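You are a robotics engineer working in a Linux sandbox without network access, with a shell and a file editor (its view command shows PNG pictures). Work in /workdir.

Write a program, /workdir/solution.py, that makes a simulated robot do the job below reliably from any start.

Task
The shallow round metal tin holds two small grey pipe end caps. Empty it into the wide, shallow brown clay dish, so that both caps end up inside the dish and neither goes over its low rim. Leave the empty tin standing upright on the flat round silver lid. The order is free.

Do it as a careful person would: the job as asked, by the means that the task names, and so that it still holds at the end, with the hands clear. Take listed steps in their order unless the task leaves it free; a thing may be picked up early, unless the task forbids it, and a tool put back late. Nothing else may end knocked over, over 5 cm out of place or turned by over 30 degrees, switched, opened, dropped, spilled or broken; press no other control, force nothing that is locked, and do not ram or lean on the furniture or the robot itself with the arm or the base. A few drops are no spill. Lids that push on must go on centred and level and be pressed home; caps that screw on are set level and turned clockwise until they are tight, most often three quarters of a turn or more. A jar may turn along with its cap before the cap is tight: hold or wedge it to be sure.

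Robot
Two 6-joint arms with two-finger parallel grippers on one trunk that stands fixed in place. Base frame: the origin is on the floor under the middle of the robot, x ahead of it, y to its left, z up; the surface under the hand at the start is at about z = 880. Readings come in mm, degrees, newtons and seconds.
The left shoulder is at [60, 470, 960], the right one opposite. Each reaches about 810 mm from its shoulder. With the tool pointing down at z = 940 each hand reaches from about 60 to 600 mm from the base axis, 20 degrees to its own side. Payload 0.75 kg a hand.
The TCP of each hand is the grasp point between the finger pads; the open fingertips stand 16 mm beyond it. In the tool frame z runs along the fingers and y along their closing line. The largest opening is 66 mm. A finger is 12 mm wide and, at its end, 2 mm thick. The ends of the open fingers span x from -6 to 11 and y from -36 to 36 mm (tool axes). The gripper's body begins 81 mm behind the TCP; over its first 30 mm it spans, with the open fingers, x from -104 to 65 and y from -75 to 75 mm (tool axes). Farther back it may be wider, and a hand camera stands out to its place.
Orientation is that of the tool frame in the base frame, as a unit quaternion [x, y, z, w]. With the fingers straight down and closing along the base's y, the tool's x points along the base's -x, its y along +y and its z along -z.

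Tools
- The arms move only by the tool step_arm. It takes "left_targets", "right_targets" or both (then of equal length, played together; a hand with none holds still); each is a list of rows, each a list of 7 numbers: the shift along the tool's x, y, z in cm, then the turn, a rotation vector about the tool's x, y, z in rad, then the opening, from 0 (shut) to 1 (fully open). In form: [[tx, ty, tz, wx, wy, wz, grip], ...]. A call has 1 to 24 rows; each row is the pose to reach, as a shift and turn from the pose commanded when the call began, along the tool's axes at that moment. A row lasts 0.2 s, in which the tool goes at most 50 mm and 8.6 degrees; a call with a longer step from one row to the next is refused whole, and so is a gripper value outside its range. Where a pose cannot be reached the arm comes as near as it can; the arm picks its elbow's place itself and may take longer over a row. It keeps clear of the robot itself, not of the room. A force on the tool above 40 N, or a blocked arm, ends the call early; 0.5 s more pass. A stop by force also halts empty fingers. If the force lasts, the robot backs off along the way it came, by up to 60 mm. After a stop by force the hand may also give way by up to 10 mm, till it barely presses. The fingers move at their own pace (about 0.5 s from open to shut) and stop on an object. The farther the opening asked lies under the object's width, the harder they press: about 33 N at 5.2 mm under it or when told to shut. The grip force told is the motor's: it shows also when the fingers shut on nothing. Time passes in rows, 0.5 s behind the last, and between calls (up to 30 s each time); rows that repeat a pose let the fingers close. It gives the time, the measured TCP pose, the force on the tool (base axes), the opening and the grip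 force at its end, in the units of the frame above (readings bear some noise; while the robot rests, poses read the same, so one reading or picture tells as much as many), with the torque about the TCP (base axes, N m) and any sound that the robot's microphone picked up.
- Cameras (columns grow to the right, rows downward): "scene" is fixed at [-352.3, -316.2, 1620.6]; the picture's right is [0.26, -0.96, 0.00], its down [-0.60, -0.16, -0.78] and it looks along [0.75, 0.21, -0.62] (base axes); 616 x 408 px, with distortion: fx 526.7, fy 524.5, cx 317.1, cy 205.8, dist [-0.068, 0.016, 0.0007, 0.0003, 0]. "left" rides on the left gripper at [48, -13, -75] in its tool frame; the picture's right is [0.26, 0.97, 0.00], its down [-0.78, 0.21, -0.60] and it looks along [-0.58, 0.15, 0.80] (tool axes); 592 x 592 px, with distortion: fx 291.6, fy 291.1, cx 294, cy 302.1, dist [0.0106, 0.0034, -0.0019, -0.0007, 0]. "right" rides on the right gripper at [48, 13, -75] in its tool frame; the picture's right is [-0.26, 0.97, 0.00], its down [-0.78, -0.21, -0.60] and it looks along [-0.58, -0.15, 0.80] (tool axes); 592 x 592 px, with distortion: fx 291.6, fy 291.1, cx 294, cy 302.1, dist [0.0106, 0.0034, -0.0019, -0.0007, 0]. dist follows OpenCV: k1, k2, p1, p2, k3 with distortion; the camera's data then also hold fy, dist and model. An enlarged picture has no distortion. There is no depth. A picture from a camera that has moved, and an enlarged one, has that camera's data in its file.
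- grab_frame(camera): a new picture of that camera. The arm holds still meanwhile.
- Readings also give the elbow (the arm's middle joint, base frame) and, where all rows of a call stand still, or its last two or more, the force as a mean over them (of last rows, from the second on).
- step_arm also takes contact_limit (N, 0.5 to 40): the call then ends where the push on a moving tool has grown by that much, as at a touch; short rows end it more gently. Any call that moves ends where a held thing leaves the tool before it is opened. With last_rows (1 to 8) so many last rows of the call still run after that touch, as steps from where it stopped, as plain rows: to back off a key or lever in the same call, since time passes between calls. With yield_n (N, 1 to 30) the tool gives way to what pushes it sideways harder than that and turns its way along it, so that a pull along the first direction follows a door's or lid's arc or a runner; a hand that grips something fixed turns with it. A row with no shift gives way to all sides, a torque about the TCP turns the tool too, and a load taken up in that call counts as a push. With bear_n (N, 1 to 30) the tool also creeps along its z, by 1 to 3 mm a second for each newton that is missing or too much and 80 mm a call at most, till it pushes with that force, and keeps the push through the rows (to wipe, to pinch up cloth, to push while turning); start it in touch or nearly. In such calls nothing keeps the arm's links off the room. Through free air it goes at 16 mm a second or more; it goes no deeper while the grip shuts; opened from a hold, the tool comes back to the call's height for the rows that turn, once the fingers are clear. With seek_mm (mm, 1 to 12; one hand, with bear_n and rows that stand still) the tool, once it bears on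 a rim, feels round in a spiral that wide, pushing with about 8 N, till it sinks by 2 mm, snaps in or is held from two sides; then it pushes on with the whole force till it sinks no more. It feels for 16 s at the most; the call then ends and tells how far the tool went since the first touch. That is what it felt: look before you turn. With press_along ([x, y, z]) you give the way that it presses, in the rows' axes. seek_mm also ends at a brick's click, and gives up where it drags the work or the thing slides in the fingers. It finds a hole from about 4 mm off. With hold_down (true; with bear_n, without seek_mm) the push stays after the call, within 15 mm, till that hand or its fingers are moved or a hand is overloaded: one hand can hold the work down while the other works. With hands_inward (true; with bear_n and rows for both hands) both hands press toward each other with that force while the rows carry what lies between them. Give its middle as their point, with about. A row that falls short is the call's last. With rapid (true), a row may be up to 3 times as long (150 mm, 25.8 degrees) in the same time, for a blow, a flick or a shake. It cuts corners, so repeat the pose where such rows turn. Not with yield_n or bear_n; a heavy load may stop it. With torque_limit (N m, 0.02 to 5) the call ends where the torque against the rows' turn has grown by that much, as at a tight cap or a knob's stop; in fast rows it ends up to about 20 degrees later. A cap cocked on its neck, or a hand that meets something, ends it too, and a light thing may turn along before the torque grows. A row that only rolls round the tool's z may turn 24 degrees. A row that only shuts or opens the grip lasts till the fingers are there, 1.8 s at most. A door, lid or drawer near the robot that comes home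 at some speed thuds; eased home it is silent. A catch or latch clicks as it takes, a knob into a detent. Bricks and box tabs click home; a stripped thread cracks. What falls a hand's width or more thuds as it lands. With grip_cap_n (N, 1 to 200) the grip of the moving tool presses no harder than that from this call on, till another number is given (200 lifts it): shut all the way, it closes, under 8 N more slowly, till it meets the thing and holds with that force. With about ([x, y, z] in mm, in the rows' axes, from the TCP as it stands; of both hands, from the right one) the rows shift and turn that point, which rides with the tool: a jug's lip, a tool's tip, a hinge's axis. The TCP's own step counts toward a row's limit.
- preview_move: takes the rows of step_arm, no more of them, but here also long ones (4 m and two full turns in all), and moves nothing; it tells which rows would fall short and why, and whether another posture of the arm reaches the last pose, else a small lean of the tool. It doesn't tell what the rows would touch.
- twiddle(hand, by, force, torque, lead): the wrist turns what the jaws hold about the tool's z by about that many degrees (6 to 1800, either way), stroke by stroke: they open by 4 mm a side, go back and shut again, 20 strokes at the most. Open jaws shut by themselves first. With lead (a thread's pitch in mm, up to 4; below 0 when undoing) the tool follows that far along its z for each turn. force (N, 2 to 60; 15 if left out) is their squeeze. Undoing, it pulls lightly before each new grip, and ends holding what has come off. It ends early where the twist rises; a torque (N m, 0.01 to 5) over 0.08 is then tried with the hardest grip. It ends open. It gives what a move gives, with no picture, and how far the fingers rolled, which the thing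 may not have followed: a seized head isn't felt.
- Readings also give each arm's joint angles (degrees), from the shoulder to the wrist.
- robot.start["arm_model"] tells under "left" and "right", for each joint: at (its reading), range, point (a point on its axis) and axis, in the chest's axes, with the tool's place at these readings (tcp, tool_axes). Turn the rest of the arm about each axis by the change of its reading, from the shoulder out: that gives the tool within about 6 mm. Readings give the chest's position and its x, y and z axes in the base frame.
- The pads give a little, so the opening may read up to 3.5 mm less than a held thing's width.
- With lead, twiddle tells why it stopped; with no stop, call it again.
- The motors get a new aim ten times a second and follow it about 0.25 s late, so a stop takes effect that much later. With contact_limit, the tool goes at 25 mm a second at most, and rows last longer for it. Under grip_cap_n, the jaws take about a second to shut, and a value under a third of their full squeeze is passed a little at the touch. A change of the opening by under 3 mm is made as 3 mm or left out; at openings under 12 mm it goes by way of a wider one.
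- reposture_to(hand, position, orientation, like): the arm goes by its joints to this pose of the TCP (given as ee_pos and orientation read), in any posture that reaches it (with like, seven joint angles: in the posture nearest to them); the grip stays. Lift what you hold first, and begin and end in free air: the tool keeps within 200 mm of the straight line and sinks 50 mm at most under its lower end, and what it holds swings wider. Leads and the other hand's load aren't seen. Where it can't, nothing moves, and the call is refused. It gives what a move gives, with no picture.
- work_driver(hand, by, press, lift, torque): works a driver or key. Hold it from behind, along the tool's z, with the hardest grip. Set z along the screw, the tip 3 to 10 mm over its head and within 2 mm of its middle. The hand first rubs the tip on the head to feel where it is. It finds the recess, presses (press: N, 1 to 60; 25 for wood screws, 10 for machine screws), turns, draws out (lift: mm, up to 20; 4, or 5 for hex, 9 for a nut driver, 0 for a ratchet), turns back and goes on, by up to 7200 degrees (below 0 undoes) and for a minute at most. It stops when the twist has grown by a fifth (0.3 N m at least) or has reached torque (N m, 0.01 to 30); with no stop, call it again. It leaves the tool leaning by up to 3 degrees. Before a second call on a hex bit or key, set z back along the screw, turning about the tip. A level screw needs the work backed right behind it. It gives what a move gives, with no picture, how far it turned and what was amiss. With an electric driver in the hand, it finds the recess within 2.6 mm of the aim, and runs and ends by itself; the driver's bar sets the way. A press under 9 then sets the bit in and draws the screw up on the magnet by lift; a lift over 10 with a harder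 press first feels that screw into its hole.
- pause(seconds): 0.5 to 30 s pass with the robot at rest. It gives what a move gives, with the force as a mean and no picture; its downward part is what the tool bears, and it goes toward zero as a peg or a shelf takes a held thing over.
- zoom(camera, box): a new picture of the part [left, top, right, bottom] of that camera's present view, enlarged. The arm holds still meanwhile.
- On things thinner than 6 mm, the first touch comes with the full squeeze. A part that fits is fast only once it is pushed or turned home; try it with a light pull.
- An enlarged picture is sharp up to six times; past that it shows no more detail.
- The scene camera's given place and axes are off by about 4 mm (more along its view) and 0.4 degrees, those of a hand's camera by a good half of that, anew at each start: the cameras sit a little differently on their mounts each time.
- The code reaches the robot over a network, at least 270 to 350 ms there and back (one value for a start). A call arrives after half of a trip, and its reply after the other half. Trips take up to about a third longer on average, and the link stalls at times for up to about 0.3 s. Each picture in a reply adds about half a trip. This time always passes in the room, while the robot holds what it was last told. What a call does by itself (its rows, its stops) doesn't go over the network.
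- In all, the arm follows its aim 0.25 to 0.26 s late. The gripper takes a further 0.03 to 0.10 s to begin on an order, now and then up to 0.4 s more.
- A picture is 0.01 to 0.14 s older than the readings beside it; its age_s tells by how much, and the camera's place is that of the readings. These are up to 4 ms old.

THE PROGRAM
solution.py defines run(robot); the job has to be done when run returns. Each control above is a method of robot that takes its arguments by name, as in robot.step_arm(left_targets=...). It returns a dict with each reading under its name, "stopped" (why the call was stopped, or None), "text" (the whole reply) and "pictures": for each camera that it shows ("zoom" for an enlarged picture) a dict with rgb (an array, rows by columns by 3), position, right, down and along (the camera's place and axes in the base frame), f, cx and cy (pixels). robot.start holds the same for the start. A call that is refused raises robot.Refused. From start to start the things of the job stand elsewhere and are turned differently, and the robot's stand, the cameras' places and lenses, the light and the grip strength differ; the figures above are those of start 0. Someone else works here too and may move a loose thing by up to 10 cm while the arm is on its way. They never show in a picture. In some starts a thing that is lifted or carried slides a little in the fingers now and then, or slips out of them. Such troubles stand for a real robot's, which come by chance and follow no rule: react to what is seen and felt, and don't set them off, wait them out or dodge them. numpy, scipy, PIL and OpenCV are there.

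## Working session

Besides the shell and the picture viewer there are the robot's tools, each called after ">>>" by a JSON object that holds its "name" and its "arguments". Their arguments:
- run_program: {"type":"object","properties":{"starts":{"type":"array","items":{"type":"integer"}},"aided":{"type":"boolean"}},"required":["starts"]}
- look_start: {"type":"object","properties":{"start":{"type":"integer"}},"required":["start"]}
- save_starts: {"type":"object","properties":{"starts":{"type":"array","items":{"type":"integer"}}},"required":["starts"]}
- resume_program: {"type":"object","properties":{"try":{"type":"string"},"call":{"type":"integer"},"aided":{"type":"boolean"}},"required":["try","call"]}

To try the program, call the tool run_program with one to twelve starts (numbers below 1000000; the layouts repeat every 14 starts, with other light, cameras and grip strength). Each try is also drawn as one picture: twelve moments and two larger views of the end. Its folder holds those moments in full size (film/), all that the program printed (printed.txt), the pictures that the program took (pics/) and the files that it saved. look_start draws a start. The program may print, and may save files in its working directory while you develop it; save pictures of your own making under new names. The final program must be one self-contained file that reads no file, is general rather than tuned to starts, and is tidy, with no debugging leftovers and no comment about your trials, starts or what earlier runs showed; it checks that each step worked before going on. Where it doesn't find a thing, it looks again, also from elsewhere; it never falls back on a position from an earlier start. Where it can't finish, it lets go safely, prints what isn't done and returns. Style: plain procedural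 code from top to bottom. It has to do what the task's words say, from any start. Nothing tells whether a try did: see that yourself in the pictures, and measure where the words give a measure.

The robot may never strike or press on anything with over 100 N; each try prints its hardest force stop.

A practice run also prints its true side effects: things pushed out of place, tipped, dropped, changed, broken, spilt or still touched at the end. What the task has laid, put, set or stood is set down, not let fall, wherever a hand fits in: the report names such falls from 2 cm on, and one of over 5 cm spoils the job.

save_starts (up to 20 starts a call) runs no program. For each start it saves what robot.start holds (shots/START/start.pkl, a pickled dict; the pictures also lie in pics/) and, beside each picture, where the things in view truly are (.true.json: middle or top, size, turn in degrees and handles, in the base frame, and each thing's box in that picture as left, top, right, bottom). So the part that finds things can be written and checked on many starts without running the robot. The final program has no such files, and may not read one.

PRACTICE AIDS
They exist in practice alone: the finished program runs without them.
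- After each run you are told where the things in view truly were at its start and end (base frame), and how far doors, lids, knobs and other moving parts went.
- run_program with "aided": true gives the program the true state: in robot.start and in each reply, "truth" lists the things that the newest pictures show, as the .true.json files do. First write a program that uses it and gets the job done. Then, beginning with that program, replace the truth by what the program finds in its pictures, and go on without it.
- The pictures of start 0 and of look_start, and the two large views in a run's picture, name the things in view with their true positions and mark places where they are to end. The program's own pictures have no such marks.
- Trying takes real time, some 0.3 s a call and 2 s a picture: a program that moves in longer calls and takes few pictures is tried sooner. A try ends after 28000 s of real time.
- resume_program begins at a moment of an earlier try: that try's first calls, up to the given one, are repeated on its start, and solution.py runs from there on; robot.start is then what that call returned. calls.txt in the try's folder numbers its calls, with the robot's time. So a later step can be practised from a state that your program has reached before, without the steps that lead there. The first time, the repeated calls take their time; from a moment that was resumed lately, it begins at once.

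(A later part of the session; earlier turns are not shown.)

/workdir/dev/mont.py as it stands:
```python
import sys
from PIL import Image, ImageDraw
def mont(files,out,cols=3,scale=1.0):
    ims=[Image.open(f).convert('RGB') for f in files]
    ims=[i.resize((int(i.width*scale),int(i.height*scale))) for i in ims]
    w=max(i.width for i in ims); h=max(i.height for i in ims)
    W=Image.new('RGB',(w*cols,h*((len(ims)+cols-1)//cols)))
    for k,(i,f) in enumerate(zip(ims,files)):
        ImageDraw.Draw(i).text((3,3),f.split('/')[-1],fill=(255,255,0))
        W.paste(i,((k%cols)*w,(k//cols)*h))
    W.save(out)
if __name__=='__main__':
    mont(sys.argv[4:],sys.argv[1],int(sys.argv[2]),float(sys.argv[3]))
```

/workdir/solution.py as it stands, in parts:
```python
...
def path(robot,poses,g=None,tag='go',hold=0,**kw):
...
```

View /workdir/pics/a.png

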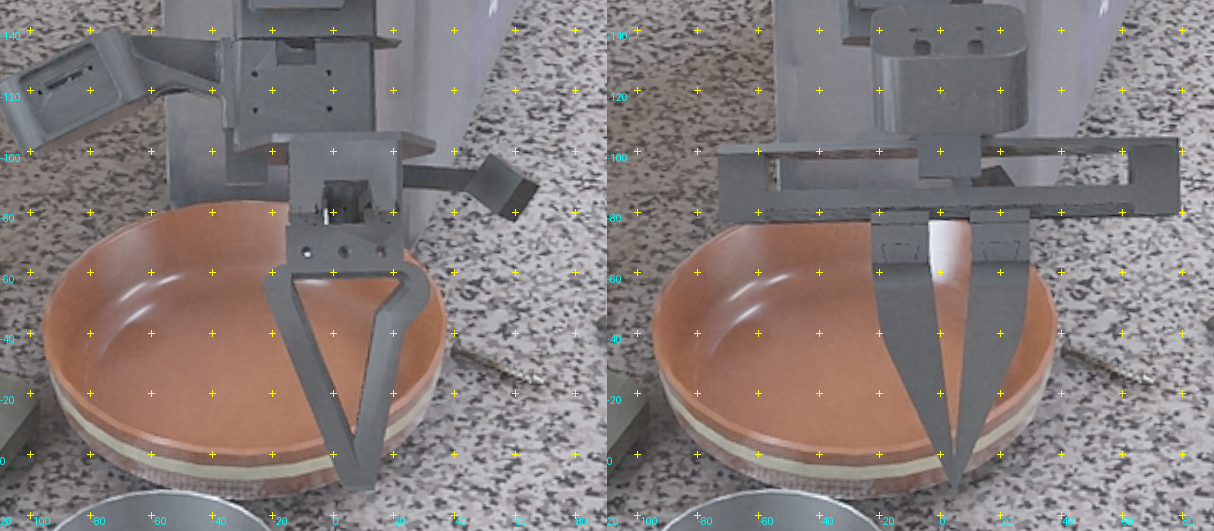

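```bash
cd /workdir
cat > dev/core.py <<'E'
import numpy as np
import cv2
from scipy.optimize import least_squares, minimize
from scipy.spatial.transform import Rotation as Rot

TOP = 880.0
JOINTS = [0, 1, 3, 4, 5, 6]
TIN_R, TIN_H = 46.3, 30.0

def turn(axis, deg):
    return Rot.from_euler(axis, deg, degrees=True).as_matrix()
def pose(R=np.eye(3), p=(0, 0, 0)):
    T = np.eye(4); T[:3, :3], T[:3, 3] = R, p
    return T
def nudge(v):
    return pose(Rot.from_rotvec(np.radians(v[3:])).as_matrix(), v[:3])
def gap(A, B):
    return np.r_[A[:3, 3] - B[:3, 3], np.degrees(Rot.from_matrix(A[:3, :3] @ B[:3, :3].T).as_rotvec())]
def carry(T, P):
    return np.asarray(P, float) @ T[:3, :3].T + T[:3, 3]
inv = np.linalg.inv

def camera_of(pic):
    R = Rot.from_matrix(np.array([pic['right'], pic['down'], pic['along']], float).T).as_matrix()
    return {'T': pose(R, pic['position']), 'f': np.array([pic['f'], pic.get('fy', pic['f'])]),
            'c': np.array([pic['cx'], pic['cy']]), 'dist': pic.get('dist', np.zeros(5)),
            'rgb': np.asarray(pic['rgb'], np.float32)}
def project(cam, P):
    Q = carry(inv(cam['T']), P)
    z = np.where(Q[..., 2] > 0.3 * np.linalg.norm(Q, axis=-1), Q[..., 2], np.nan)
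    x, y = Q[..., 0] / z, Q[..., 1] / z
    k1, k2, p1, p2, k3 = cam['dist']
    r2 = x * x + y * y
    s = 1 + r2 * (k1 + r2 * (k2 + r2 * k3))
    return np.stack([x * s + 2 * p1 * x * y + p2 * (r2 + 2 * x * x),
                     y * s + p1 * (r2 + 2 * y * y) + 2 * p2 * x * y], -1) * cam['f'] + cam['c']
def sample(img, uv):
    uv = np.nan_to_num(uv, nan=-9).clip(-9, 9999).astype(np.float32)
    ok = (uv >= 0).all(-1) & (uv[..., 0] <= img.shape[1] - 1) & (uv[..., 1] <= img.shape[0] - 1)
    return cv2.remap(img, uv, None, cv2.INTER_LINEAR, borderMode=cv2.BORDER_REPLICATE), ok
def grid(lo, hi, z, step=1.0):
    X, Y = np.meshgrid(np.arange(lo[0], hi[0], step), np.arange(lo[1], hi[1], step))
    return np.stack([X, Y, np.full_like(X, z)], -1)
def blur(a, s):
    return cv2.GaussianBlur(np.asarray(a, np.float32), (0, 0), s)
def speckle(cam, G):
    g, ok = sample(cam['rgb'].mean(2), project(cam, G))
    g = np.log(g + 10)
    return (blur(g, 0.8) - blur(g, 4)) * ok, ok
def matches(M, cam, reach, half=13, stride=14):
    s, ok = speckle(cam, M['G']); src = []; dst = []
    for i in range(half, s.shape[0] - half, stride):
        for j in range(half, s.shape[1] - half, stride):
            w = np.s_[i - half:i + half + 1, j - half:j + half + 1]
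            if not ok[w].all() or np.median(np.abs(s[w])) < 0.02: continue
            i0, j0 = max(0, i - half - reach), max(0, j - half - reach)
            c = cv2.matchTemplate(M['img'][i0:i + half + reach + 1, j0:j + half + reach + 1], s[w], cv2.TM_CCOEFF_NORMED)
            a, b = np.unravel_index(c.argmax(), c.shape)
            if c[a, b] < 0.5 or not (0 < a < c.shape[0] - 1 and 0 < b < c.shape[1] - 1): continue
            da = 0.5 * (c[a - 1, b] - c[a + 1, b]) / (c[a - 1, b] - 2 * c[a, b] + c[a + 1, b] - 1e-9)
            db = 0.5 * (c[a, b - 1] - c[a, b + 1]) / (c[a, b - 1] - 2 * c[a, b] + c[a, b + 1] - 1e-9)
            src.append(M['G'][i, j]); dst.append(M['G'][i0 + a + half, j0 + b + half] + [db, da, 0])
    return np.array(src), np.array(dst)
def locate(M, cam, first=45):
    for reach, tol in ((first, 3.0), (8, 1.5), (4, 1.0)):
        src, dst = matches(M, cam, reach)
        if len(src) < 10: return None
        H, good = cv2.findHomography(src[:, :2], dst[:, :2], cv2.RANSAC, tol)
        if H is None or good.sum() < 8: return None
        good = good.ravel() > 0
        uv = project(cam, src[good])
        o = least_squares(lambda v: np.r_[np.nan_to_num(project(dict(cam, T=cam['T'] @ nudge(v)), dst[good]) - uv, nan=99).ravel(), v / [30, 30, 30, 6, 6, 6]], np.zeros(6), loss='soft_l1')
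        cam = dict(cam, T=cam['T'] @ nudge(o.x))
    sd = 0.4 * np.sqrt(np.diag(inv(o.jac.T @ o.jac)))
    return dict(cam, n=int(good.sum()), sd=sd)

def arm_of(start):
    m = start['arm_model']['right']; C = pose(np.array(start['chest axes']).T, start['chest position'])
    ax = np.array(m['axis'])[JOINTS] @ C[:3, :3].T
    return {'at': np.array(m['at'])[JOINTS], 'range': np.array(m['range'])[JOINTS], 'point': carry(C, np.array(m['point'])[JOINTS]),
            'axis': ax / np.linalg.norm(ax, axis=1)[:, None],
            'tool': C @ pose(Rot.from_matrix(np.array(m['tool_axes']).T).as_matrix(), m['tcp'])}
def chain(arm, q):
    T = np.eye(4); pts = []; axs = []
    for R, p, a in zip(Rot.from_rotvec(arm['axis'] * np.radians(q - arm['at'])[:, None]).as_matrix(), arm['point'], arm['axis']):
        pts.append(carry(T, p)); axs.append(T[:3, :3] @ a)
        T = T @ pose(R, p - R @ p)
    return T @ arm['tool'], np.array(pts), np.array(axs)
def fk(arm, q):
    return chain(arm, q)[0]
def ik(arm, T, q, planar=False):
    q = np.array(q, float)
    for _ in range(40):
        now, pts, axs = chain(arm, q)
        e = gap(T, now); e[3:] = np.radians(e[3:]) * (200 if not planar else 60)
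        Jm = np.c_[np.cross(axs, now[:3, 3] - pts), axs * (200 if not planar else 60)].T
        if planar: Jm[:, 3] = 0
        d = np.degrees(np.linalg.solve(Jm.T @ Jm + 25 * np.eye(6), Jm.T @ e))
        if np.abs(d).max() < 0.005: break
        q = np.clip(q + d * min(1, 10 / np.abs(d).max()), *arm['range'].T)
    return q, np.linalg.norm(e)

def reading(r):
    return pose(Rot.from_quat(r['right_orientation']).as_matrix(), r['right_ee_pos'])
def begin(robot):
    st = robot.start
    S = {'robot': robot, 'arm': arm_of(st), 'cmd': reading(st), 'last': st, 'grip': 1.0, 'seen': [], 'x': np.zeros(18), 'world': np.eye(4),
         'mount': inv(reading(st)) @ camera_of(st['pictures']['right'])['T'], 'scene': camera_of(st['pictures']['scene']), 'log': []}
    S['q'] = S['arm']['at'].copy()
    return S
def true_tool(S, q):
    return S['world'] @ fk(S['arm'], q + S['x'][:6])
def eye(S):
    return S['mount'] @ nudge(S['x'][12:])
def joints(S):
    return ik(S['arm'], reading(S['last']), np.array(S['last']['right_joint angles'])[JOINTS])[0]
def here(S):
    return true_tool(S, joints(S))
PRIOR = np.r_[1, 1, 1, 3, 3, 3, 12, 12, 4, .5, .5, .5, 1.5, 1.5, 4, .3, .3, .3]
def about_work(v):
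    c = pose(p=(400, -200, TOP))
    return c @ nudge(v) @ inv(c)
def calibrate(S):
    def miss(x):
        return np.concatenate([gap(about_work(x[6:12]) @ fk(S['arm'], q + x[:6]) @ S['mount'] @ nudge(x[12:]), T) / [.7, .7, .7, .2, .2, .2] for q, T in S['seen']])
    S['x'] = least_squares(lambda x: np.r_[miss(x), x / PRIOR], S['x'], loss='soft_l1', f_scale=2).x
    q, T = S['seen'][-1]
    S['world'] = T @ inv(fk(S['arm'], q + S['x'][:6]) @ eye(S))
def look(S, pic=None):
    r = None
    if pic is None:
        r = S['robot'].grab_frame(camera='right'); pic = r['pictures']['right']
    cam = camera_of(pic)
    q = ik(S['arm'], cam['T'] @ inv(S['mount']), joints(S))[0]
    cam['T'] = true_tool(S, q) @ eye(S)
    found = locate(S['map'], cam, 20 if len(S['seen']) > 1 else 45)
    if found is not None and found['sd'][:3].max() < 1.0:
        print('  look n', found['n'], 'surprise', gap(found['T'], cam['T']))
        cam = found
        S['seen'].append((q, cam['T'])); calibrate(S)
    else: print('  look failed', None if found is None else found['sd'])
    cam['tool'] = cam['T'] @ inv(eye(S)); cam['q'] = q
    S['log'].append(('look', dict(cam, rgb=pic['rgb']), r and r.get('truth')))
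    return cam
def zoom(S, P, half=55):
    u, v = project(S['scene'], P); h, w = S['scene']['rgb'].shape[:2]
    r = S['robot'].zoom(camera='scene', box=[int(max(0, u - 1.5 * half)), int(max(0, v - half)), int(min(w - 1, u + 1.5 * half)), int(min(h - 1, v + half))])
    cam = camera_of(r['pictures']['zoom'])
    S['log'].append(('zoom', dict(cam, rgb=r['pictures']['zoom']['rgb']), r.get('truth')))
    return cam
def send(S, poses, **opt):
    for i in range(0, len(poses), 24):
        part = poses[i:i + 24]; rows = []
        for T in part:
            D = inv(S['cmd']) @ T
            rows.append([float(v) for v in (*D[:3, 3] / 10, *Rot.from_matrix(D[:3, :3]).as_rotvec(), S['grip'])])
        S['last'] = S['robot'].step_arm(right_targets=rows, **opt)
        S['cmd'] = part[-1]
        S['log'].append(('step', {k: v for k, v in S['last'].items() if k != 'pictures'}, S['cmd']))
        r = S['last']; print('  t', r['clock'], 'off', gap(reading(r), S['cmd']), 'F', r['right_ft_force'], 'op', r['right_opening'], r['right_finger_force'], 'q', joints(S))
        if r['stopped']:
            print('STOPPED', r['stopped'], r['text'][:300]); return False
    return True
def between(A, B, mm, deg):
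    d = gap(B, A); n = int(max(1, np.ceil(np.linalg.norm(d[:3]) / mm), np.ceil(np.linalg.norm(d[3:]) / deg)))
    return [pose(nudge(d * k / n)[:3, :3] @ A[:3, :3], A[:3, 3] + d[:3] * k / n) for k in range(1, n + 1)]
def follow(S, targets, mm=20, deg=6, planar=False, hold=1, **opt):
    poses = [S['cmd']]; q = S['q'] + S['x'][:6]
    for T in targets:
        q, miss = ik(S['arm'], inv(S['world']) @ T, q, planar)
        if miss > 3: print('  ik miss', miss, q)
        poses += between(poses[-1], fk(S['arm'], q - S['x'][:6]), mm, deg)
    S['q'] = q - S['x'][:6]
    return send(S, poses[1:] + poses[-1:] * hold, **opt)
def trim(S, T, tol=1.0, tries=4):
    for _ in range(tries):
        d = gap(T, here(S))
        print('  trim', d)
        if np.abs(d[:3]).max() < tol: return
        send(S, [pose(S['cmd'][:3, :3], S['cmd'][:3, 3] + d[:3])] * 2)
def circle(T, r, n=96):
    a = np.arange(n) * 2 * np.pi / n
    return carry(T, np.c_[r * np.cos(a), r * np.sin(a), np.zeros(n)])
def ring_map(cam, G, r):
    g, ok = sample(np.log(cam['rgb'] + 10), project(cam, G)); g = blur(g, 0.7)
    d = cv2.Sobel(g, -1, 1, 0) + 1j * cv2.Sobel(g, -1, 0, 1)
    t = (d * d).sum(2); e = (np.abs(d) ** 2).sum(2)
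    t = (blur(t.real, 0.8) + 1j * blur(t.imag, 0.8)) / (blur(e, 0.8) + 0.05) * ok
    y, x = np.mgrid[-int(r) - 4:int(r) + 5, -int(r) - 4:int(r) + 5]
    k = np.exp(-0.5 * ((np.hypot(x, y) - r) / 1.0) ** 2); k /= k.sum(); a = 2 * np.arctan2(y, x)
    return cv2.filter2D(t.real.astype(np.float32), -1, k * np.cos(a), borderType=cv2.BORDER_CONSTANT) + cv2.filter2D(t.imag.astype(np.float32), -1, k * np.sin(a), borderType=cv2.BORDER_CONSTANT)
def find_ring(cam, near, z, r, reach=25):
    G = grid(near[:2] - r - reach - 6, near[:2] + r + reach + 6, z); s = ring_map(cam, G, r)
    s[np.linalg.norm(G[..., :2] - near[:2], axis=-1) > reach] = -1
    i = np.unravel_index(s.argmax(), s.shape)
    return G[i], s[i]
np.set_printoptions(precision=1, suppress=True, linewidth=200)
E
cat > dev/e3.py <<'E'
import pickle
def truth(r,name): return [np.array(x['centre']) for x in r['truth'] if x['name']==name]
LEAN=42.; DEPTH=14.
def tin_pose(p,psi,theta): return pose(turn('z',psi)@turn('y',theta),p)
def grip_pose():
    R=turn('y',-LEAN)@np.diag([1.,-1,-1])
    tip=np.array([10.,-TIN_R+1,-DEPTH])
    return pose(R,tip-R@[4,0,16])
def run(robot):
    S=begin(robot)
    try: job(S,robot)
    finally: pickle.dump(S['log'],open('log.pkl','wb'))
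def job(S,robot):
    tin=truth(robot.start,'pad tin')[0]; dish=truth(robot.start,'clay dish')[0]; lid=truth(robot.start,'tin lid')[0]
    G=grid(tin[:2]+[-220,-280],tin[:2]+[160,280],TOP)
    zs=[zoom(S,p+[-30,0,0]) for p in (dish,tin,lid)]
    sp=[speckle(z,G) for z in zs]
    S['map']={'G':G,'img':(sum(s for s,o in sp)/np.maximum(1,sum(o*1. for s,o in sp))).astype(np.float32)}
    dish,s=find_ring(zs[0],dish,917,75); print('dish',dish,s)
    lid,s=find_ring(zs[2],lid,884,40); print('lid',lid,s)
    tin,s=find_ring(zs[1],tin,910,TIN_R); print('tin',tin,s)
    look(S,robot.start['pictures']['right'])
    Gp=grip_pose(); psi=-25
    up=lambda T,h: pose(p=(0,0,h))@T
    T=up(tin_pose(tin+[-30,0,0],psi,0)@Gp,120)
    A=here(S); mid=pose(turn('z',-90)@np.diag([1.,-1,-1]),(A[:3,3]+T[:3,3])/2)
    follow(S,between(A,mid,25,7),mm=30,deg=8); look(S)
    follow(S,between(mid,T,25,7),mm=30,deg=8); cam=look(S)
    tin,s=find_ring(cam,tin,910,TIN_R); print('tin',tin,s)
    S['grip']=18/66
    T=tin_pose(tin,psi,0)@Gp
    follow(S,[up(T,60),up(T,30)]); cam=look(S)
    tin,s=find_ring(cam,tin,910,TIN_R); print('tin',tin,s)
    T=tin_pose(tin,psi,0)@Gp
    trim(S,up(T,25),1.5)
    d=gap(T,here(S)); send(S,between(S['cmd'],pose(p=d[:3])@S['cmd'],6,5)); trim(S,T,1.5)
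    cam=look(S); print('at grasp',gap(cam['tool'],T)); zoom(S,tin,35)
    S['grip']=0; send(S,[S['cmd']]*4); cam=look(S); zoom(S,tin,35)
    follow(S,[up(T,45)],mm=10); cam=look(S); zoom(S,tin+[0,0,40],35)
    base=S['arm']['point'][0]
    def poured(theta,z):
        h=-158.
        for _ in range(4):
            R=turn('z',h)@turn('y',theta)
            P=pose(R,np.r_[dish[:2],z]-R@[TIN_R,0,0])
            v=base-(P@Gp)[:3,3]; h=np.degrees(np.arctan2(v[1],v[0]))
        return P,h
    P1,h=poured(50,950)
    way=[tin_pose((tin+[0,0,45])*(1-k)+P1[:3,3]*k+[-30*np.sin(np.pi*k),0,0],psi+(h-psi)*k,50*k)@Gp for k in np.linspace(0,1,25)[1:]]
    follow(S,way,deg=8); cam=look(S); zoom(S,dish+[0,0,40],50)
    th0=50
    for th in (70,90,100,107,114,121,128,135):
        ts=np.linspace(th0,th,int((th-th0)/3)+1)[1:]; th0=th
        follow(S,[poured(t,np.interp(t,[50,100],[950,925]))[0]@Gp for t in ts],planar=True)
        r=robot.grab_frame(camera='right'); z=zoom(S,dish+[0,0,40],50)
        tr=S['log'][-1][2]; print('theta',th,'model',gap(here(S),poured(th,925)[0]@Gp),[(t['name'][:4],t['centre'],t['tilt']) for t in tr if t['name'] in('pipe end cap','pad tin')])
    follow(S,[poured(t,np.interp(t,[50,100],[950,925]))[0]@Gp for t in np.linspace(135,50,15)[1:]],planar=True,deg=8); look(S)
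    p2=30
    way=[tin_pose(P1[:3,3]*(1-k)+(lid+[0,0,70])*k+[-50*np.sin(np.pi*k),0,0],h+(p2-h)*k,50*(1-k))@Gp for k in np.linspace(0,1,30)[1:]]
    follow(S,way,deg=8); look(S); zoom(S,lid+[0,0,30],40)
    T=tin_pose(lid+[0,0,30],p2,0)@Gp
    follow(S,[up(T,15)],mm=8); look(S); trim(S,up(T,10),1.5)
    d=gap(T,here(S)); send(S,between(S['cmd'],pose(p=d[:3])@S['cmd'],4,5)); trim(S,T,1.5); look(S); zoom(S,lid+[0,0,30],40)
    S['grip']=22/66; send(S,[S['cmd']]*4)
    send(S,between(S['cmd'],pose(p=(0,0,80))@S['cmd'],10,5)); look(S); zoom(S,lid+[0,0,30],40)
    for _ in range(30): print('.'*90)
E
cat dev/core.py dev/e3.py > solution.py
```

```text
(no output)
```

>>> {"name": "run_program", "arguments": {"starts": [4], "aided": true}}

```text
start 4: the program ran to its end; ended at 88 s after 67 calls; force stops 0; side effects: none; picture: runs/004_start4/film.png
truly, at the start (base frame, mm): pipe end cap middle [460.0, -150.0, 893.0], turned -90.0 degrees; clay dish middle [460.0, -310.0, 898.0], turned -90.0 degrees; pipe end cap middle [460.0, -190.0, 893.0], turned -90.0 degrees; pad tin middle [460.0, -170.0, 895.0], turned -90.0 degrees; tin lid middle [447.0, -48.0, 882.0], turned -167.0 degrees; forty millimetre deck screw middle [366.0, -343.0, 883.0], turned -20.0 degrees; forty millimetre deck screw middle [318.0, -361.0, 883.0], turned -60.0 degrees; motor oil can middle [455.0, -515.0, 1047.0], turned -94.0 degrees; tap spout middle [632.0, 569.0, 976.0], turned to -40.0 degrees (shut -60.0, open 60.0); rusty nipple middle [559.0, -204.0, 894.0], turned -102.0 degrees; coffee maker stop button middle [671.0, -230.0, 1112.0], slid to -0.0 (shut 0.0, open 4.0); forty millimetre deck screw middle [312.0, -85.0, 883.0], turned -72.0 degrees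; forty millimetre deck screw middle [355.0, -80.0, 883.0], turned -5.0 degrees; pole clamp middle [553.0, -55.0, 1059.0], turned -90.0 degrees; brew button middle [673.0, -190.0, 1112.0], slid to -0.0 (shut 0.0, open 4.0); black hose middle [638.0, -346.0, 913.0]
truly, at the end (base frame, mm): pipe end cap middle [442.0, -351.0, 895.0], turned -14.0 degrees; clay dish middle [460.0, -310.0, 898.0], turned -90.0 degrees; pad tin middle [446.0, -63.0, 899.0], turned -43.0 degrees; tin lid middle [448.0, -44.0, 882.0], turned -166.0 degrees; forty millimetre deck screw middle [355.0, -80.0, 883.0], turned -5.0 degrees; rusty nipple middle [559.0, -204.0, 894.0], turned -102.0 degrees; pole clamp middle [553.0, -55.0, 1059.0], turned -90.0 degrees; duct tape middle [336.0, -7.0, 905.0], turned -90.0 degrees; forty millimetre deck screw middle [312.0, -85.0, 883.0], turned -72.0 degrees; old pipe middle [614.0, -188.0, 892.0], turned -89.0 degrees; drip emitter middle [496.0, 69.0, 890.0], turned -90.0 degrees; corroded flat bar middle [621.0, -190.0, 912.0], turned -102.0 degrees; corroded pipe middle [641.0, -195.0, 891.0], turned -89.0 degrees; coffee jug middle [724.0, -179.0, 972.0], turned -122.0 degrees; forty millimetre deck screw middle [366.0, -343.0, 883.0], turned -20.0 degrees; brew button middle [673.0, -190.0, 1112.0], slid to -0.0 (shut 0.0, open 4.0)
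truly, parts that move: tap spout turns from -60 (shut) to 60 (open) degrees: -40 at the start, -40 to -40 on the way, -40 at the end; coffee maker stop button slides from 0 (shut) to 4 (open) mm: -0 at the start, -0 to -0 on the way, -0 at the end; brew button slides from 0 (shut) to 4 (open) mm: -0 at the start, -0 to -0 on the way, -0 at the end
..........................................
..........................................................................................
..........................................................................................
..........................................................................................
..........................................................................................
..........................................................................................
..........................................................................................
..........................................................................................
..........................................................................................
..........................................................................................
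..........................................................................................
..........................................................................................
..........................................................................................
..........................................................................................
..........................................................................................
..........................................................................................
..........................................................................................
..........................................................................................
..........................................................................................
..........................................................................................
..........................................................................................
..........................................................................................
..........................................................................................
..........................................................................................
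..........................................................................................
..........................................................................................
..........................................................................................
..........................................................................................
```

```bash
cd /workdir; grep -v '^\.\.\.' runs/004_start4/printed.txt | cut -c1-230; ls runs/004_start4/pics/*png | xargs -n1 basename | tr '\n' ' '
```

```text
dish [ 457. -307.  917.] 0.857387
lid [447. -45. 884.] 0.44108906
tin [ 457.7 -166.3  910. ] 0.83076805
  look n 230 surprise [-11.5  11.5   0.2  -1.6  -5.4   1.2]
  t 5.9 off [-0.1 -1.9  1.3  0.  -0.1 -0.4] F [-12.4, -7.9, -8.3] op 66.0 0.1 q [ 29.9   7.7  79.5   3.8  96.7 -58.2]
  look n 242 surprise [-0.3 -3.2 -0.9  0.1  0.1  0.1]
  t 10.5 off [-0.3 -0.4 -0.3 -0.2  0.  -0.5] F [4.8, 6.9, 3.7] op 66.0 0.1 q [ 51.5   8.8  95.7 -39.9  74.9 -88.6]
  look n 227 surprise [-2.   1.3  0.5  0.5 -0.   0.3]
tin [ 456.4 -168.6  910. ] 0.6402763
  t 13.9 off [-0.1  1.6  4.2  0.3 -0.4 -0.1] F [0.2, 2.2, 6.3] op 18.5 0.1 q [ 48.1  17.5 100.6 -45.1  63.  -80.1]
  look n 53 surprise [ 0.   0.3 -0.3 -0.  -0.   0.1]
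tin [ 456.1 -166.9  910. ] 0.5035939
  trim [-0.2 -0.1 -9.1 -0.3  0.4  0. ]
  t 16.0 off [ 0.3  1.5  5.4  0.4 -0.4 -0.3] F [1.3, 2.3, 5.5] op 18.5 0.1 q [ 48.   18.3 101.1 -45.5  62.1 -78.9]
  trim [-0.2 -0.1 -0.9 -0.4  0.3  0.1]
  t 17.8 off [ 1.3  2.   6.1  0.3 -0.4 -0.1] F [0.8, 2.7, 5.7] op 18.5 0.0 q [ 48.   20.8 102.7 -47.2  59.2 -75.7]
  trim [-0.3 -1.2  0.1 -0.5 -0.  -0.2]
  look n 31 surprise [-0.2  0.6 -0.1 -0.1 -0.2 -0. ]
at grasp [ 0.3  1.3  0.1  0.4 -0.2  0.3]
  t 21.0 off [ 1.9  1.7  5.9  0.1 -0.7  0.2] F [1.6, 2.2, 6.2] op 6.2 31.1 q [ 48.   20.8 102.9 -47.7  59.  -75.5]
  look n 25 surprise [-0.2 -0.3  0.2  0.   0.   0. ]
  t 24.4 off [ -1.1  -2.  -14.6  -1.6   0.9  -0. ] F [0.0, -0.3, -9.1] op 3.9 30.7 q [ 48.   18.5  99.8 -44.2  64.5 -81.9]
  look n 17 surprise [-0.7 -3.1 -0.5  1.1 -0.3 -0. ]
  t 31.6 off [  0.9   1.5 -11.7  -0.6   1.8   0.6] F [18.5, 9.2, 1.6] op 3.9 31.5 q [25.8 20.9 78.2  3.5 79.7 -1.5]
  t 32.6 off [  1.2   1.5 -11.7  -0.5   1.5   0.2] F [17.2, 9.0, 2.0] op 3.9 31.4 q [25.8 20.7 78.4  3.4 79.2 -1.2]
  look n 34 surprise [ 0.3  2.8  1.9 -1.2  0.   0. ]
  t 36.4 off [ 1.4  0.8 -8.9 -0.6  1.6  0.2] F [14.3, 7.2, 0.4] op 3.9 31.0 q [ 25.5   6.  103.1   3.6  48.8  -1. ]
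theta 70 model [ 1.6  0.8  5.6 -1.7  1.  -0.5] [('pipe', [470.0, -310.0, 939.0], 59), ('pipe', [465.0, -290.0, 941.0], 59), ('pad ', [482.0, -298.0, 967.0], 59)]
  t 39.6 off [ 1.6  0.  -8.2 -0.7  1.4 -0.2] F [14.6, 4.8, -1.8] op 3.9 30.5 q [ 25.4  -3.  124.    2.9  16.8   0.3]
theta 90 model [ 1.9  0.2 -3.5 -1.6  0.9 -1.3] [('pipe', [467.0, -311.0, 932.0], 79), ('pipe', [460.0, -291.0, 936.0], 79), ('pad ', [469.0, -305.0, 964.0], 79)]
  t 42.2 off [ 0.4  0.8 -7.5 -0.4  1.   0.1] F [12.0, 5.8, -3.3] op 3.9 31.5 q [ 25.3  -4.7 133.5  -0.9  -1.6   4.2]
theta 100 model [ 0.1  1.8 -7.8 -1.1  0.7 -1. ] [('pipe', [465.0, -314.0, 927.0], 89), ('pipe', [458.0, -295.0, 932.0], 89), ('pad ', [462.0, -311.0, 959.0], 89)]
  t 44.6 off [ 1.5  0.8 -4.6 -0.4  0.9  0.3] F [11.3, 5.8, -2.8] op 3.9 30.5 q [ 25.   -4.7 138.5   1.4 -13.6   1.8]
theta 107 model [ 1.4  1.2 -4.9 -1.   0.6 -1.1] [('pipe', [464.0, -315.0, 931.0], 96), ('pipe', [457.0, -295.0, 936.0], 96), ('pad ', [458.0, -313.0, 963.0], 96)]
  t 47.0 off [ 1.9  0.1  5.   0.3 -0.4 -0.1] F [2.2, -1.9, 7.1] op 3.9 30.8 q [ 25.1  -4.3 143.3   3.3 -27.3   0.3]
theta 114 model [ 1.7  0.2  5.1 -0.2 -0.7 -1.7] [('pipe', [463.0, -315.0, 941.0], 105), ('pipe', [455.0, -296.0, 946.0], 105), ('pad ', [452.0, -315.0, 972.0], 105)]
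  t 49.4 off [ 0.9  1.7  5.4  0.3 -0.5  0.2] F [1.6, 2.9, 7.9] op 3.9 30.6 q [ 25.2  -0.9 147.1   3.  -41.6   0.6]
theta 121 model [ 0.5  1.8  5.4  0.  -0.6 -1.3] [('pipe', [462.0, -356.0, 895.0], 90), ('pipe', [466.0, -280.0, 895.0], 90), ('pad ', [447.0, -315.0, 971.0], 111)]
  t 51.8 off [ 1.2  0.8  5.8  0.3 -0.6 -0. ] F [2.7, 0.7, 7.3] op 3.9 30.6 q [ 25.1   4.4 149.7   3.4 -56.6   0.6]
theta 128 model [ 0.9  0.9  5.9  0.2 -0.6 -1.6] [('pipe', [442.0, -351.0, 895.0], 90), ('pipe', [492.0, -273.0, 895.0], 90), ('pad ', [443.0, -319.0, 969.0], 118)]
  t 54.1 off [ 2.1  2.2  6.2  0.2 -0.3  0.2] F [2.9, 3.1, 7.5] op 3.9 30.8 q [ 25.1  11.  150.7   3.2 -70.9   0.7]
theta 135 model [ 1.9  2.3  6.2  0.2 -0.3 -1.4] [('pipe', [442.0, -351.0, 895.0], 90), ('pipe', [492.0, -273.0, 895.0], 90), ('pad ', [440.0, -319.0, 966.0], 125)]
  t 59.0 off [-1.2 -1.1  0.6 -0.  -0.1 -0.2] F [-16.0, -7.0, -4.9] op 3.9 30.8 q [25.6 17.9 80.6  3.2 77.5 -0.8]
  look n 38 surprise [-0.4  0.7 -0.  -0.1 -0.1  0. ]
  t 65.7 off [-1.3  1.  -2.1 -0.5  0.5 -0.6] F [6.5, 8.8, 2.7] op 3.9 30.9 q [  49.8   18.2   92.4  -28.9   57.3 -110.7]
  t 67.7 off [-2.  -0.8 -0.1 -0.6  0.1 -0.1] F [-11.9, -9.8, 0.9] op 3.9 31.0 q [  44.1   20.8   93.   -18.8   31.6 -147.9]
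  look n 66 surprise [ 1.7 -1.2  0.   0.3  0.3  0.1]
  t 71.3 off [ 2.2  0.7  5.7 -0.1 -0.3 -0.1] F [1.7, 1.8, 6.7] op 3.9 30.9 q [  44.1   22.7   94.2  -22.5   28.2 -144. ]
  look n 61 surprise [-0.6  0.1 -0.1 -0.  -0.1  0. ]
  trim [ -1.9  -0.7 -10.6   0.1   0.4   0.2]
  t 73.7 off [ 2.2 -0.3  5.6  0.  -0.1 -0.1] F [2.2, 1.5, 5.4] op 3.9 30.8 q [  44.    23.2   95.6  -23.6   26.4 -142.7]
  trim [ 0.4  0.6  0.3 -0.   0.1 -0. ]
  t 75.1 off [ 2.9  0.3 10.4  0.3 -0.7 -0.1] F [1.2, 0.8, 8.6] op 3.9 31.0 q [  44.1   23.7   96.1  -25.6   25.1 -140.6]
  trim [ 0.  -1.1 -4.7 -0.4  0.6 -0.1]
  t 76.3 off [ 3.9  1.9 15.   0.6 -1.3  0. ] F [0.6, 1.8, 12.4] op 3.9 31.0 q [  44.1   23.8   96.3  -26.5   24.2 -139.9]
  trim [-0.7 -1.8 -4.6 -0.8  1.  -0.4]
  t 77.6 off [ 5.7  3.7 19.9  1.1 -1.7 -0.1] F [4.5, 4.8, 15.2] op 3.9 30.6 q [  44.    23.7   96.7  -27.5   23.3 -138.7]
  trim [-1.4 -2.  -4.8 -1.3  1.4 -0.4]
  t 78.8 off [ 7.8  5.2 24.8  1.8 -2.2 -0.2] F [6.5, 7.1, 17.4] op 3.9 31.3 q [  43.9   23.6   97.3  -28.6   22.1 -137.5]
  trim [-1.6 -1.7 -4.9 -2.   1.8 -0.4]
  t 80.0 off [10.1  6.3 29.7  2.3 -2.7 -0.3] F [7.3, 5.6, 21.1] op 3.9 31.2 q [  43.8   23.4   97.9  -30.    21.1 -135.9]
  look n 55 surprise [-0.2  0.4 -0.5  0.1  0.2  0.1]
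  t 83.6 off [ 7.   3.3 17.9  1.4 -1.6 -0.2] F [2.2, 2.5, 12.1] op 21.8 0.1 q [  43.7   24.2   98.5  -29.4   21.1 -136.5]
  t 86.1 off [ -0.1  -3.  -20.2  -1.5   1.3  -0.2] F [-0.3, -1.1, -8.2] op 21.8 0.0 q [  43.8   20.    94.5  -19.5   32.3 -147.6]
  look n 160 surprise [ 0.6 -0.4  0.9 -0.1 -0.2 -0.1]
000_left.png 000_right.png 000_scene.png 001_zoom.png 002_zoom.png 003_zoom.png 006_right.png 008_right.png 011_right.png 014_right.png 015_zoom.png 018_right.png 019_zoom.png 022_right.png 023_zoom.png 027_right.png 028_zoom.png 030_right.png 032_zoom.png 034_right.png 035_zoom.png 038_right.png 039_zoom.png 041_right.png 042_zoom.png 044_right.png 046_zoom.png 048_right.png 049_zoom.png 051_right.png 052_zoom.png 055_right.png 056_zoom.png 059_right.png 063_right.png 064_zoom.png 067_right.png 075_right.png 076_zoom.png 080_right.png 081_zoom.png 
```

```bash
cd /workdir
P=runs/004_start4/pics; python3 dev/mont.py pics/a.png 4 0.7 $P/0{11,14,18,22,27,34,44,46,63,75}_*.png;  python3 dev/mont.py pics/b.png 3 0.8 $P/0{15,19,23,28,42,46,64,76,81}_*.png
```

```text
(no output)
```

View /workdir/pics/a.png

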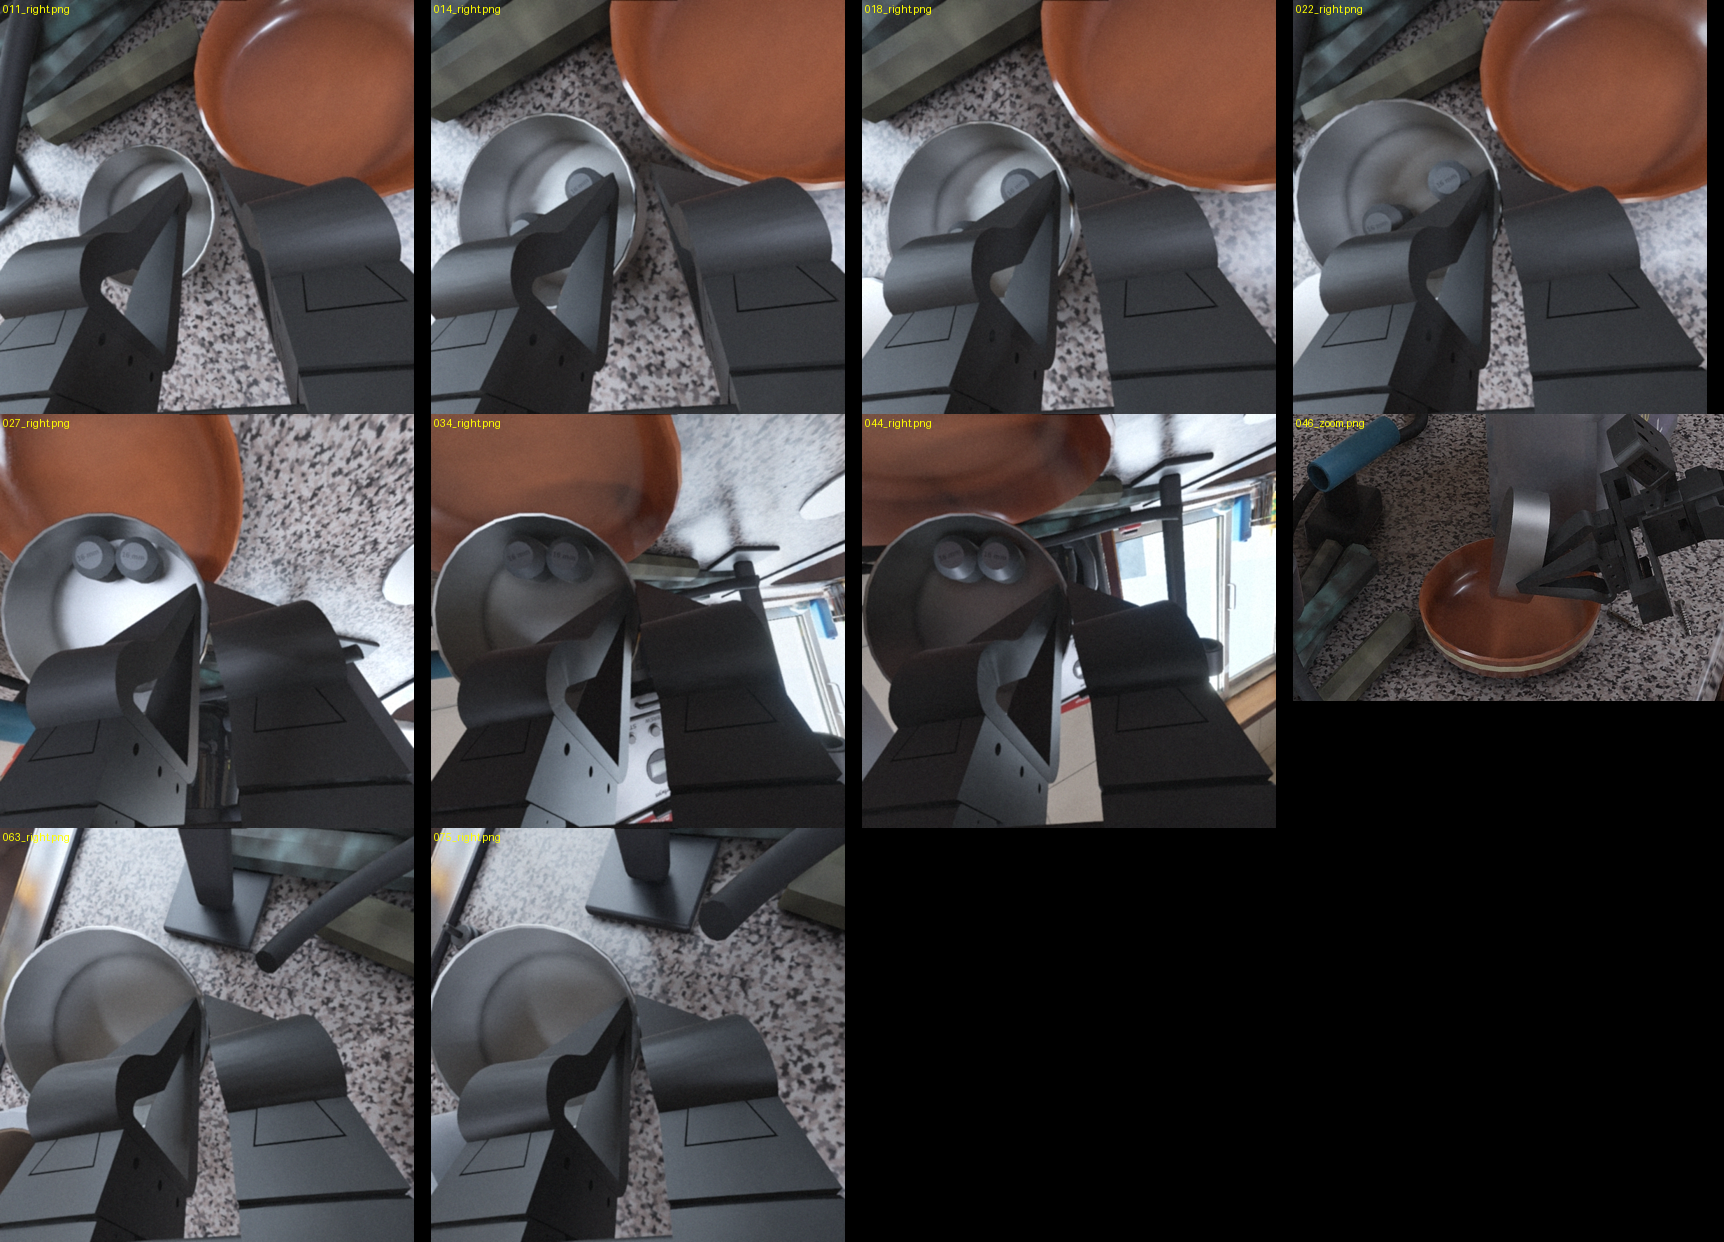

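View /workdir/pics/b.png

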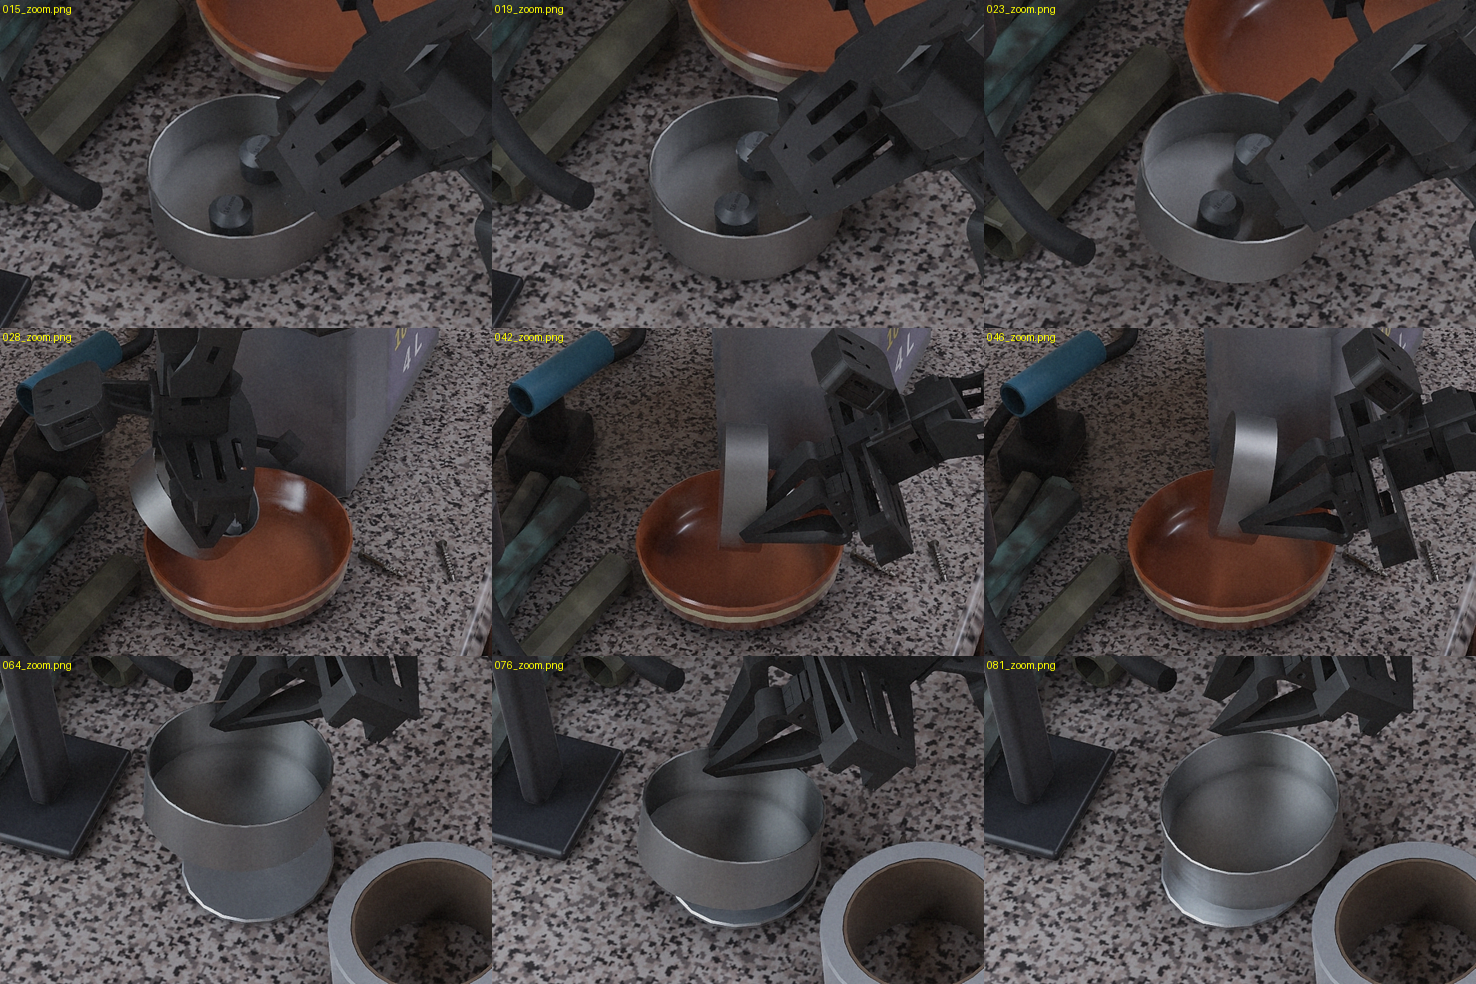

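```bash
cd /workdir; cat > dev/t5.py <<'E'
import sys; sys.path.insert(0,'dev')
from core import *
import pickle
import base as B
rows=[]
def show(name,arm,seq):
    prev=None; print(name)
    for r,cmd in seq:
        qm=ik(arm,reading(r),np.array(r['right_joint angles'])[JOINTS])[0]; qc=ik(arm,cmd,qm)[0]
        if prev is not None: print('  dq',(qc-prev)[[0,1,2,4]],'lag',(qm-qc).round(2)[[0,1,2,4]].tolist(),'F',r['right_ft_force'])
        prev=qc
st=pickle.load(open('shots/4/start.pkl','rb'))
L=pickle.load(open('runs/004_start4/log.pkl','rb'))
show('4',arm_of(st),[(r,c) for t,r,c in L if t=='step'][:24])
import re
st=pickle.load(open('shots/1/start.pkl','rb')); arm=arm_of(st); seq=[]
L=pickle.load(open('runs/003_start1/log.pkl','rb')); gos=[r for t,r in L if t=='go']
lines=[l for l in open('runs/003_start1/printed.txt') if l.startswith('go')]
for r,l in zip(gos,lines):
    v=[np.array(x.split(),float) for x in re.findall(r'\[([^\]]*)\]',l)[:3]]
    T=reading(r); seq.append((r,pose(nudge(np.r_[0,0,0,-v[2]])[:3,:3]@T[:3,:3],T[:3,3]-v[1])))
show('1',arm,seq[:21])
E
python3 dev/t5.py
```

```text
4
  dq [ 21.3   0.6  16.6 -22.2] lag [0.06, 0.23, -0.21, 0.51] F [4.8, 6.9, 3.7]
  dq [ -3.6   9.3   5.  -11.8] lag [0.19, -0.33, -0.31, 0.31] F [0.2, 2.2, 6.3]
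  dq [ 0.   0.8  0.7 -1.1] lag [0.15, -0.39, -0.48, 0.52] F [1.3, 2.3, 5.5]
  dq [ 0.   2.6  1.7 -2.9] lag [0.09, -0.42, -0.63, 0.53] F [0.8, 2.7, 5.7]
  dq [0. 0. 0. 0.] lag [0.11, -0.41, -0.43, 0.33] F [1.6, 2.2, 6.2]
  dq [ 0.1 -4.5 -4.   5.9] lag [0.07, 1.74, 0.48, -0.11] F [0.0, -0.3, -9.1]
  dq [-22.1   2.2 -20.4  14.4] lag [0.01, 1.96, -0.78, 0.72] F [18.5, 9.2, 1.6]
  dq [ 0.  0. -0.  0.] lag [0.03, 1.77, -0.48, 0.27] F [17.2, 9.0, 2.0]
  dq [ -0.3 -14.5  24.9 -31. ] lag [-0.1, 1.64, -0.79, 0.85] F [14.3, 7.2, 0.4]
  dq [ -0.1  -8.8  20.8 -32. ] lag [-0.06, 1.43, -0.67, 0.84] F [14.6, 4.8, -1.8]
  dq [ -0.1  -1.4   9.1 -17.7] lag [0.01, 1.13, -0.2, 0.19] F [12.0, 5.8, -3.3]
  dq [ -0.1   0.2   5.3 -12.6] lag [-0.22, 0.84, -0.55, 0.74] F [11.3, 5.8, -2.8]
  dq [ -0.1   1.8   4.6 -13.4] lag [-0.1, -0.48, -0.43, 0.41] F [2.2, -1.9, 7.1]
  dq [ -0.1   3.6   3.7 -14.3] lag [0.08, -0.64, -0.34, 0.42] F [1.6, 2.9, 7.9]
  dq [ -0.1   5.4   2.6 -15. ] lag [0.07, -0.78, -0.3, 0.43] F [2.7, 0.7, 7.3]
  dq [ -0.    6.9   1.2 -15.2] lag [0.1, -1.13, -0.54, 1.31] F [2.9, 3.1, 7.5]
  dq [  0.6   6.2 -71.2 150. ] lag [-0.02, -0.42, 0.51, -0.22] F [-16.0, -7.0, -4.9]
  dq [ 23.9  -0.8  12.9 -21.4] lag [0.28, 0.59, -0.6, 0.99] F [6.5, 8.8, 2.7]
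  dq [ -5.8   3.3  -0.1 -25.4] lag [0.27, -0.15, 0.09, 0.71] F [-11.9, -9.8, 0.9]
  dq [ 0.3  1.9  2.2 -3.6] lag [-0.02, -0.15, -0.87, 0.89] F [1.7, 1.8, 6.7]
  dq [ 0.1  0.7  1.2 -1.7] lag [-0.19, -0.3, -0.67, 0.76] F [2.2, 1.5, 5.4]
  dq [ 0.   1.   0.4 -1.3] lag [-0.1, -0.77, -0.65, 0.72] F [1.2, 0.8, 8.6]
  dq [-0.1  0.3  0.5 -0.8] lag [-0.04, -1.08, -0.84, 0.61] F [0.6, 1.8, 12.4]
1
  dq [ 13.1 -35.5  41.3  -5.8] lag [-0.2, 0.89, -0.21, -0.39] F [11.1, 10.0, 8.2]
  dq [-15.2  36.2 -22.8 -13.4] lag [0.24, -0.31, 0.41, -0.1] F [-17.2, -11.0, -7.1]
  dq [  0.  -17.3  29.1 -36.8] lag [-0.12, 1.54, -0.38, 0.37] F [14.8, 11.4, 2.7]
  dq [ -0.   -8.5  18.7 -30.2] lag [-0.11, 1.33, -0.24, 0.27] F [13.4, 10.2, 1.6]
  dq [ 0.  -0.   0.1 -0.2] lag [-0.1, 1.25, -0.2, 0.42] F [8.3, 7.8, -0.5]
  dq [-0.  0. -0.  0.] lag [-0.1, 1.18, -0.11, -0.02] F [11.2, 8.3, 2.1]
  dq [ -0.    0.1  16.5 -36.6] lag [0.03, 0.31, -0.21, 0.25] F [5.4, 4.2, 1.5]
  dq [  0.    3.8   7.1 -30.9] lag [-0.04, -0.55, -0.38, 0.2] F [2.8, 1.0, 8.1]
  dq [ -0.   -3.8 -23.6  67.5] lag [-0.06, -0.61, 0.65, -0.12] F [-11.8, -6.6, -4.7]
  dq [ -3.1  20.3 -25.4   8.2] lag [0.11, -0.53, 0.72, -0.33] F [-15.4, -8.4, -4.6]
  dq [ 0.   2.   3.9 -5.8] lag [0.06, -0.57, -0.07, 0.01] F [2.2, 2.3, 6.1]
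  dq [ 5.7 -0.  -6.9 12.9] lag [-0.26, -0.42, 0.55, -0.09] F [-14.0, -12.2, -3.2]
  dq [-5.7 -2.   3.  -7. ] lag [0.0, 1.51, -0.02, -0.02] F [6.2, 5.2, -3.3]
  dq [ 7.4  1.6 -2.5  0.9] lag [-0.23, -0.1, 0.18, 0.42] F [-14.6, -10.5, -4.8]
  dq [-14.3 -14.   20.6  -6.6] lag [0.08, 1.58, -0.33, 0.11] F [11.3, 6.3, -3.1]
  dq [  0.   -1.7  19.8 -46.3] lag [0.14, 0.54, -0.33, 0.34] F [8.4, 5.0, 0.6]
  dq [  0.    2.4   4.4 -21.7] lag [0.07, -0.6, -0.27, 0.52] F [1.7, 1.1, 7.2]
  dq [  4.5   0.7 -35.   89.2] lag [-0.3, -0.5, 0.68, -0.19] F [-13.0, -7.9, -5.5]
  dq [ -0.    5.7 -10.9  15.2] lag [-0.08, -0.55, 0.68, -0.45] F [-15.8, -7.5, -6.0]
  dq [ 0.   0.  -0.   0.1] lag [-0.12, -0.23, 0.13, -0.05] F [0.7, -0.3, 3.7]
```

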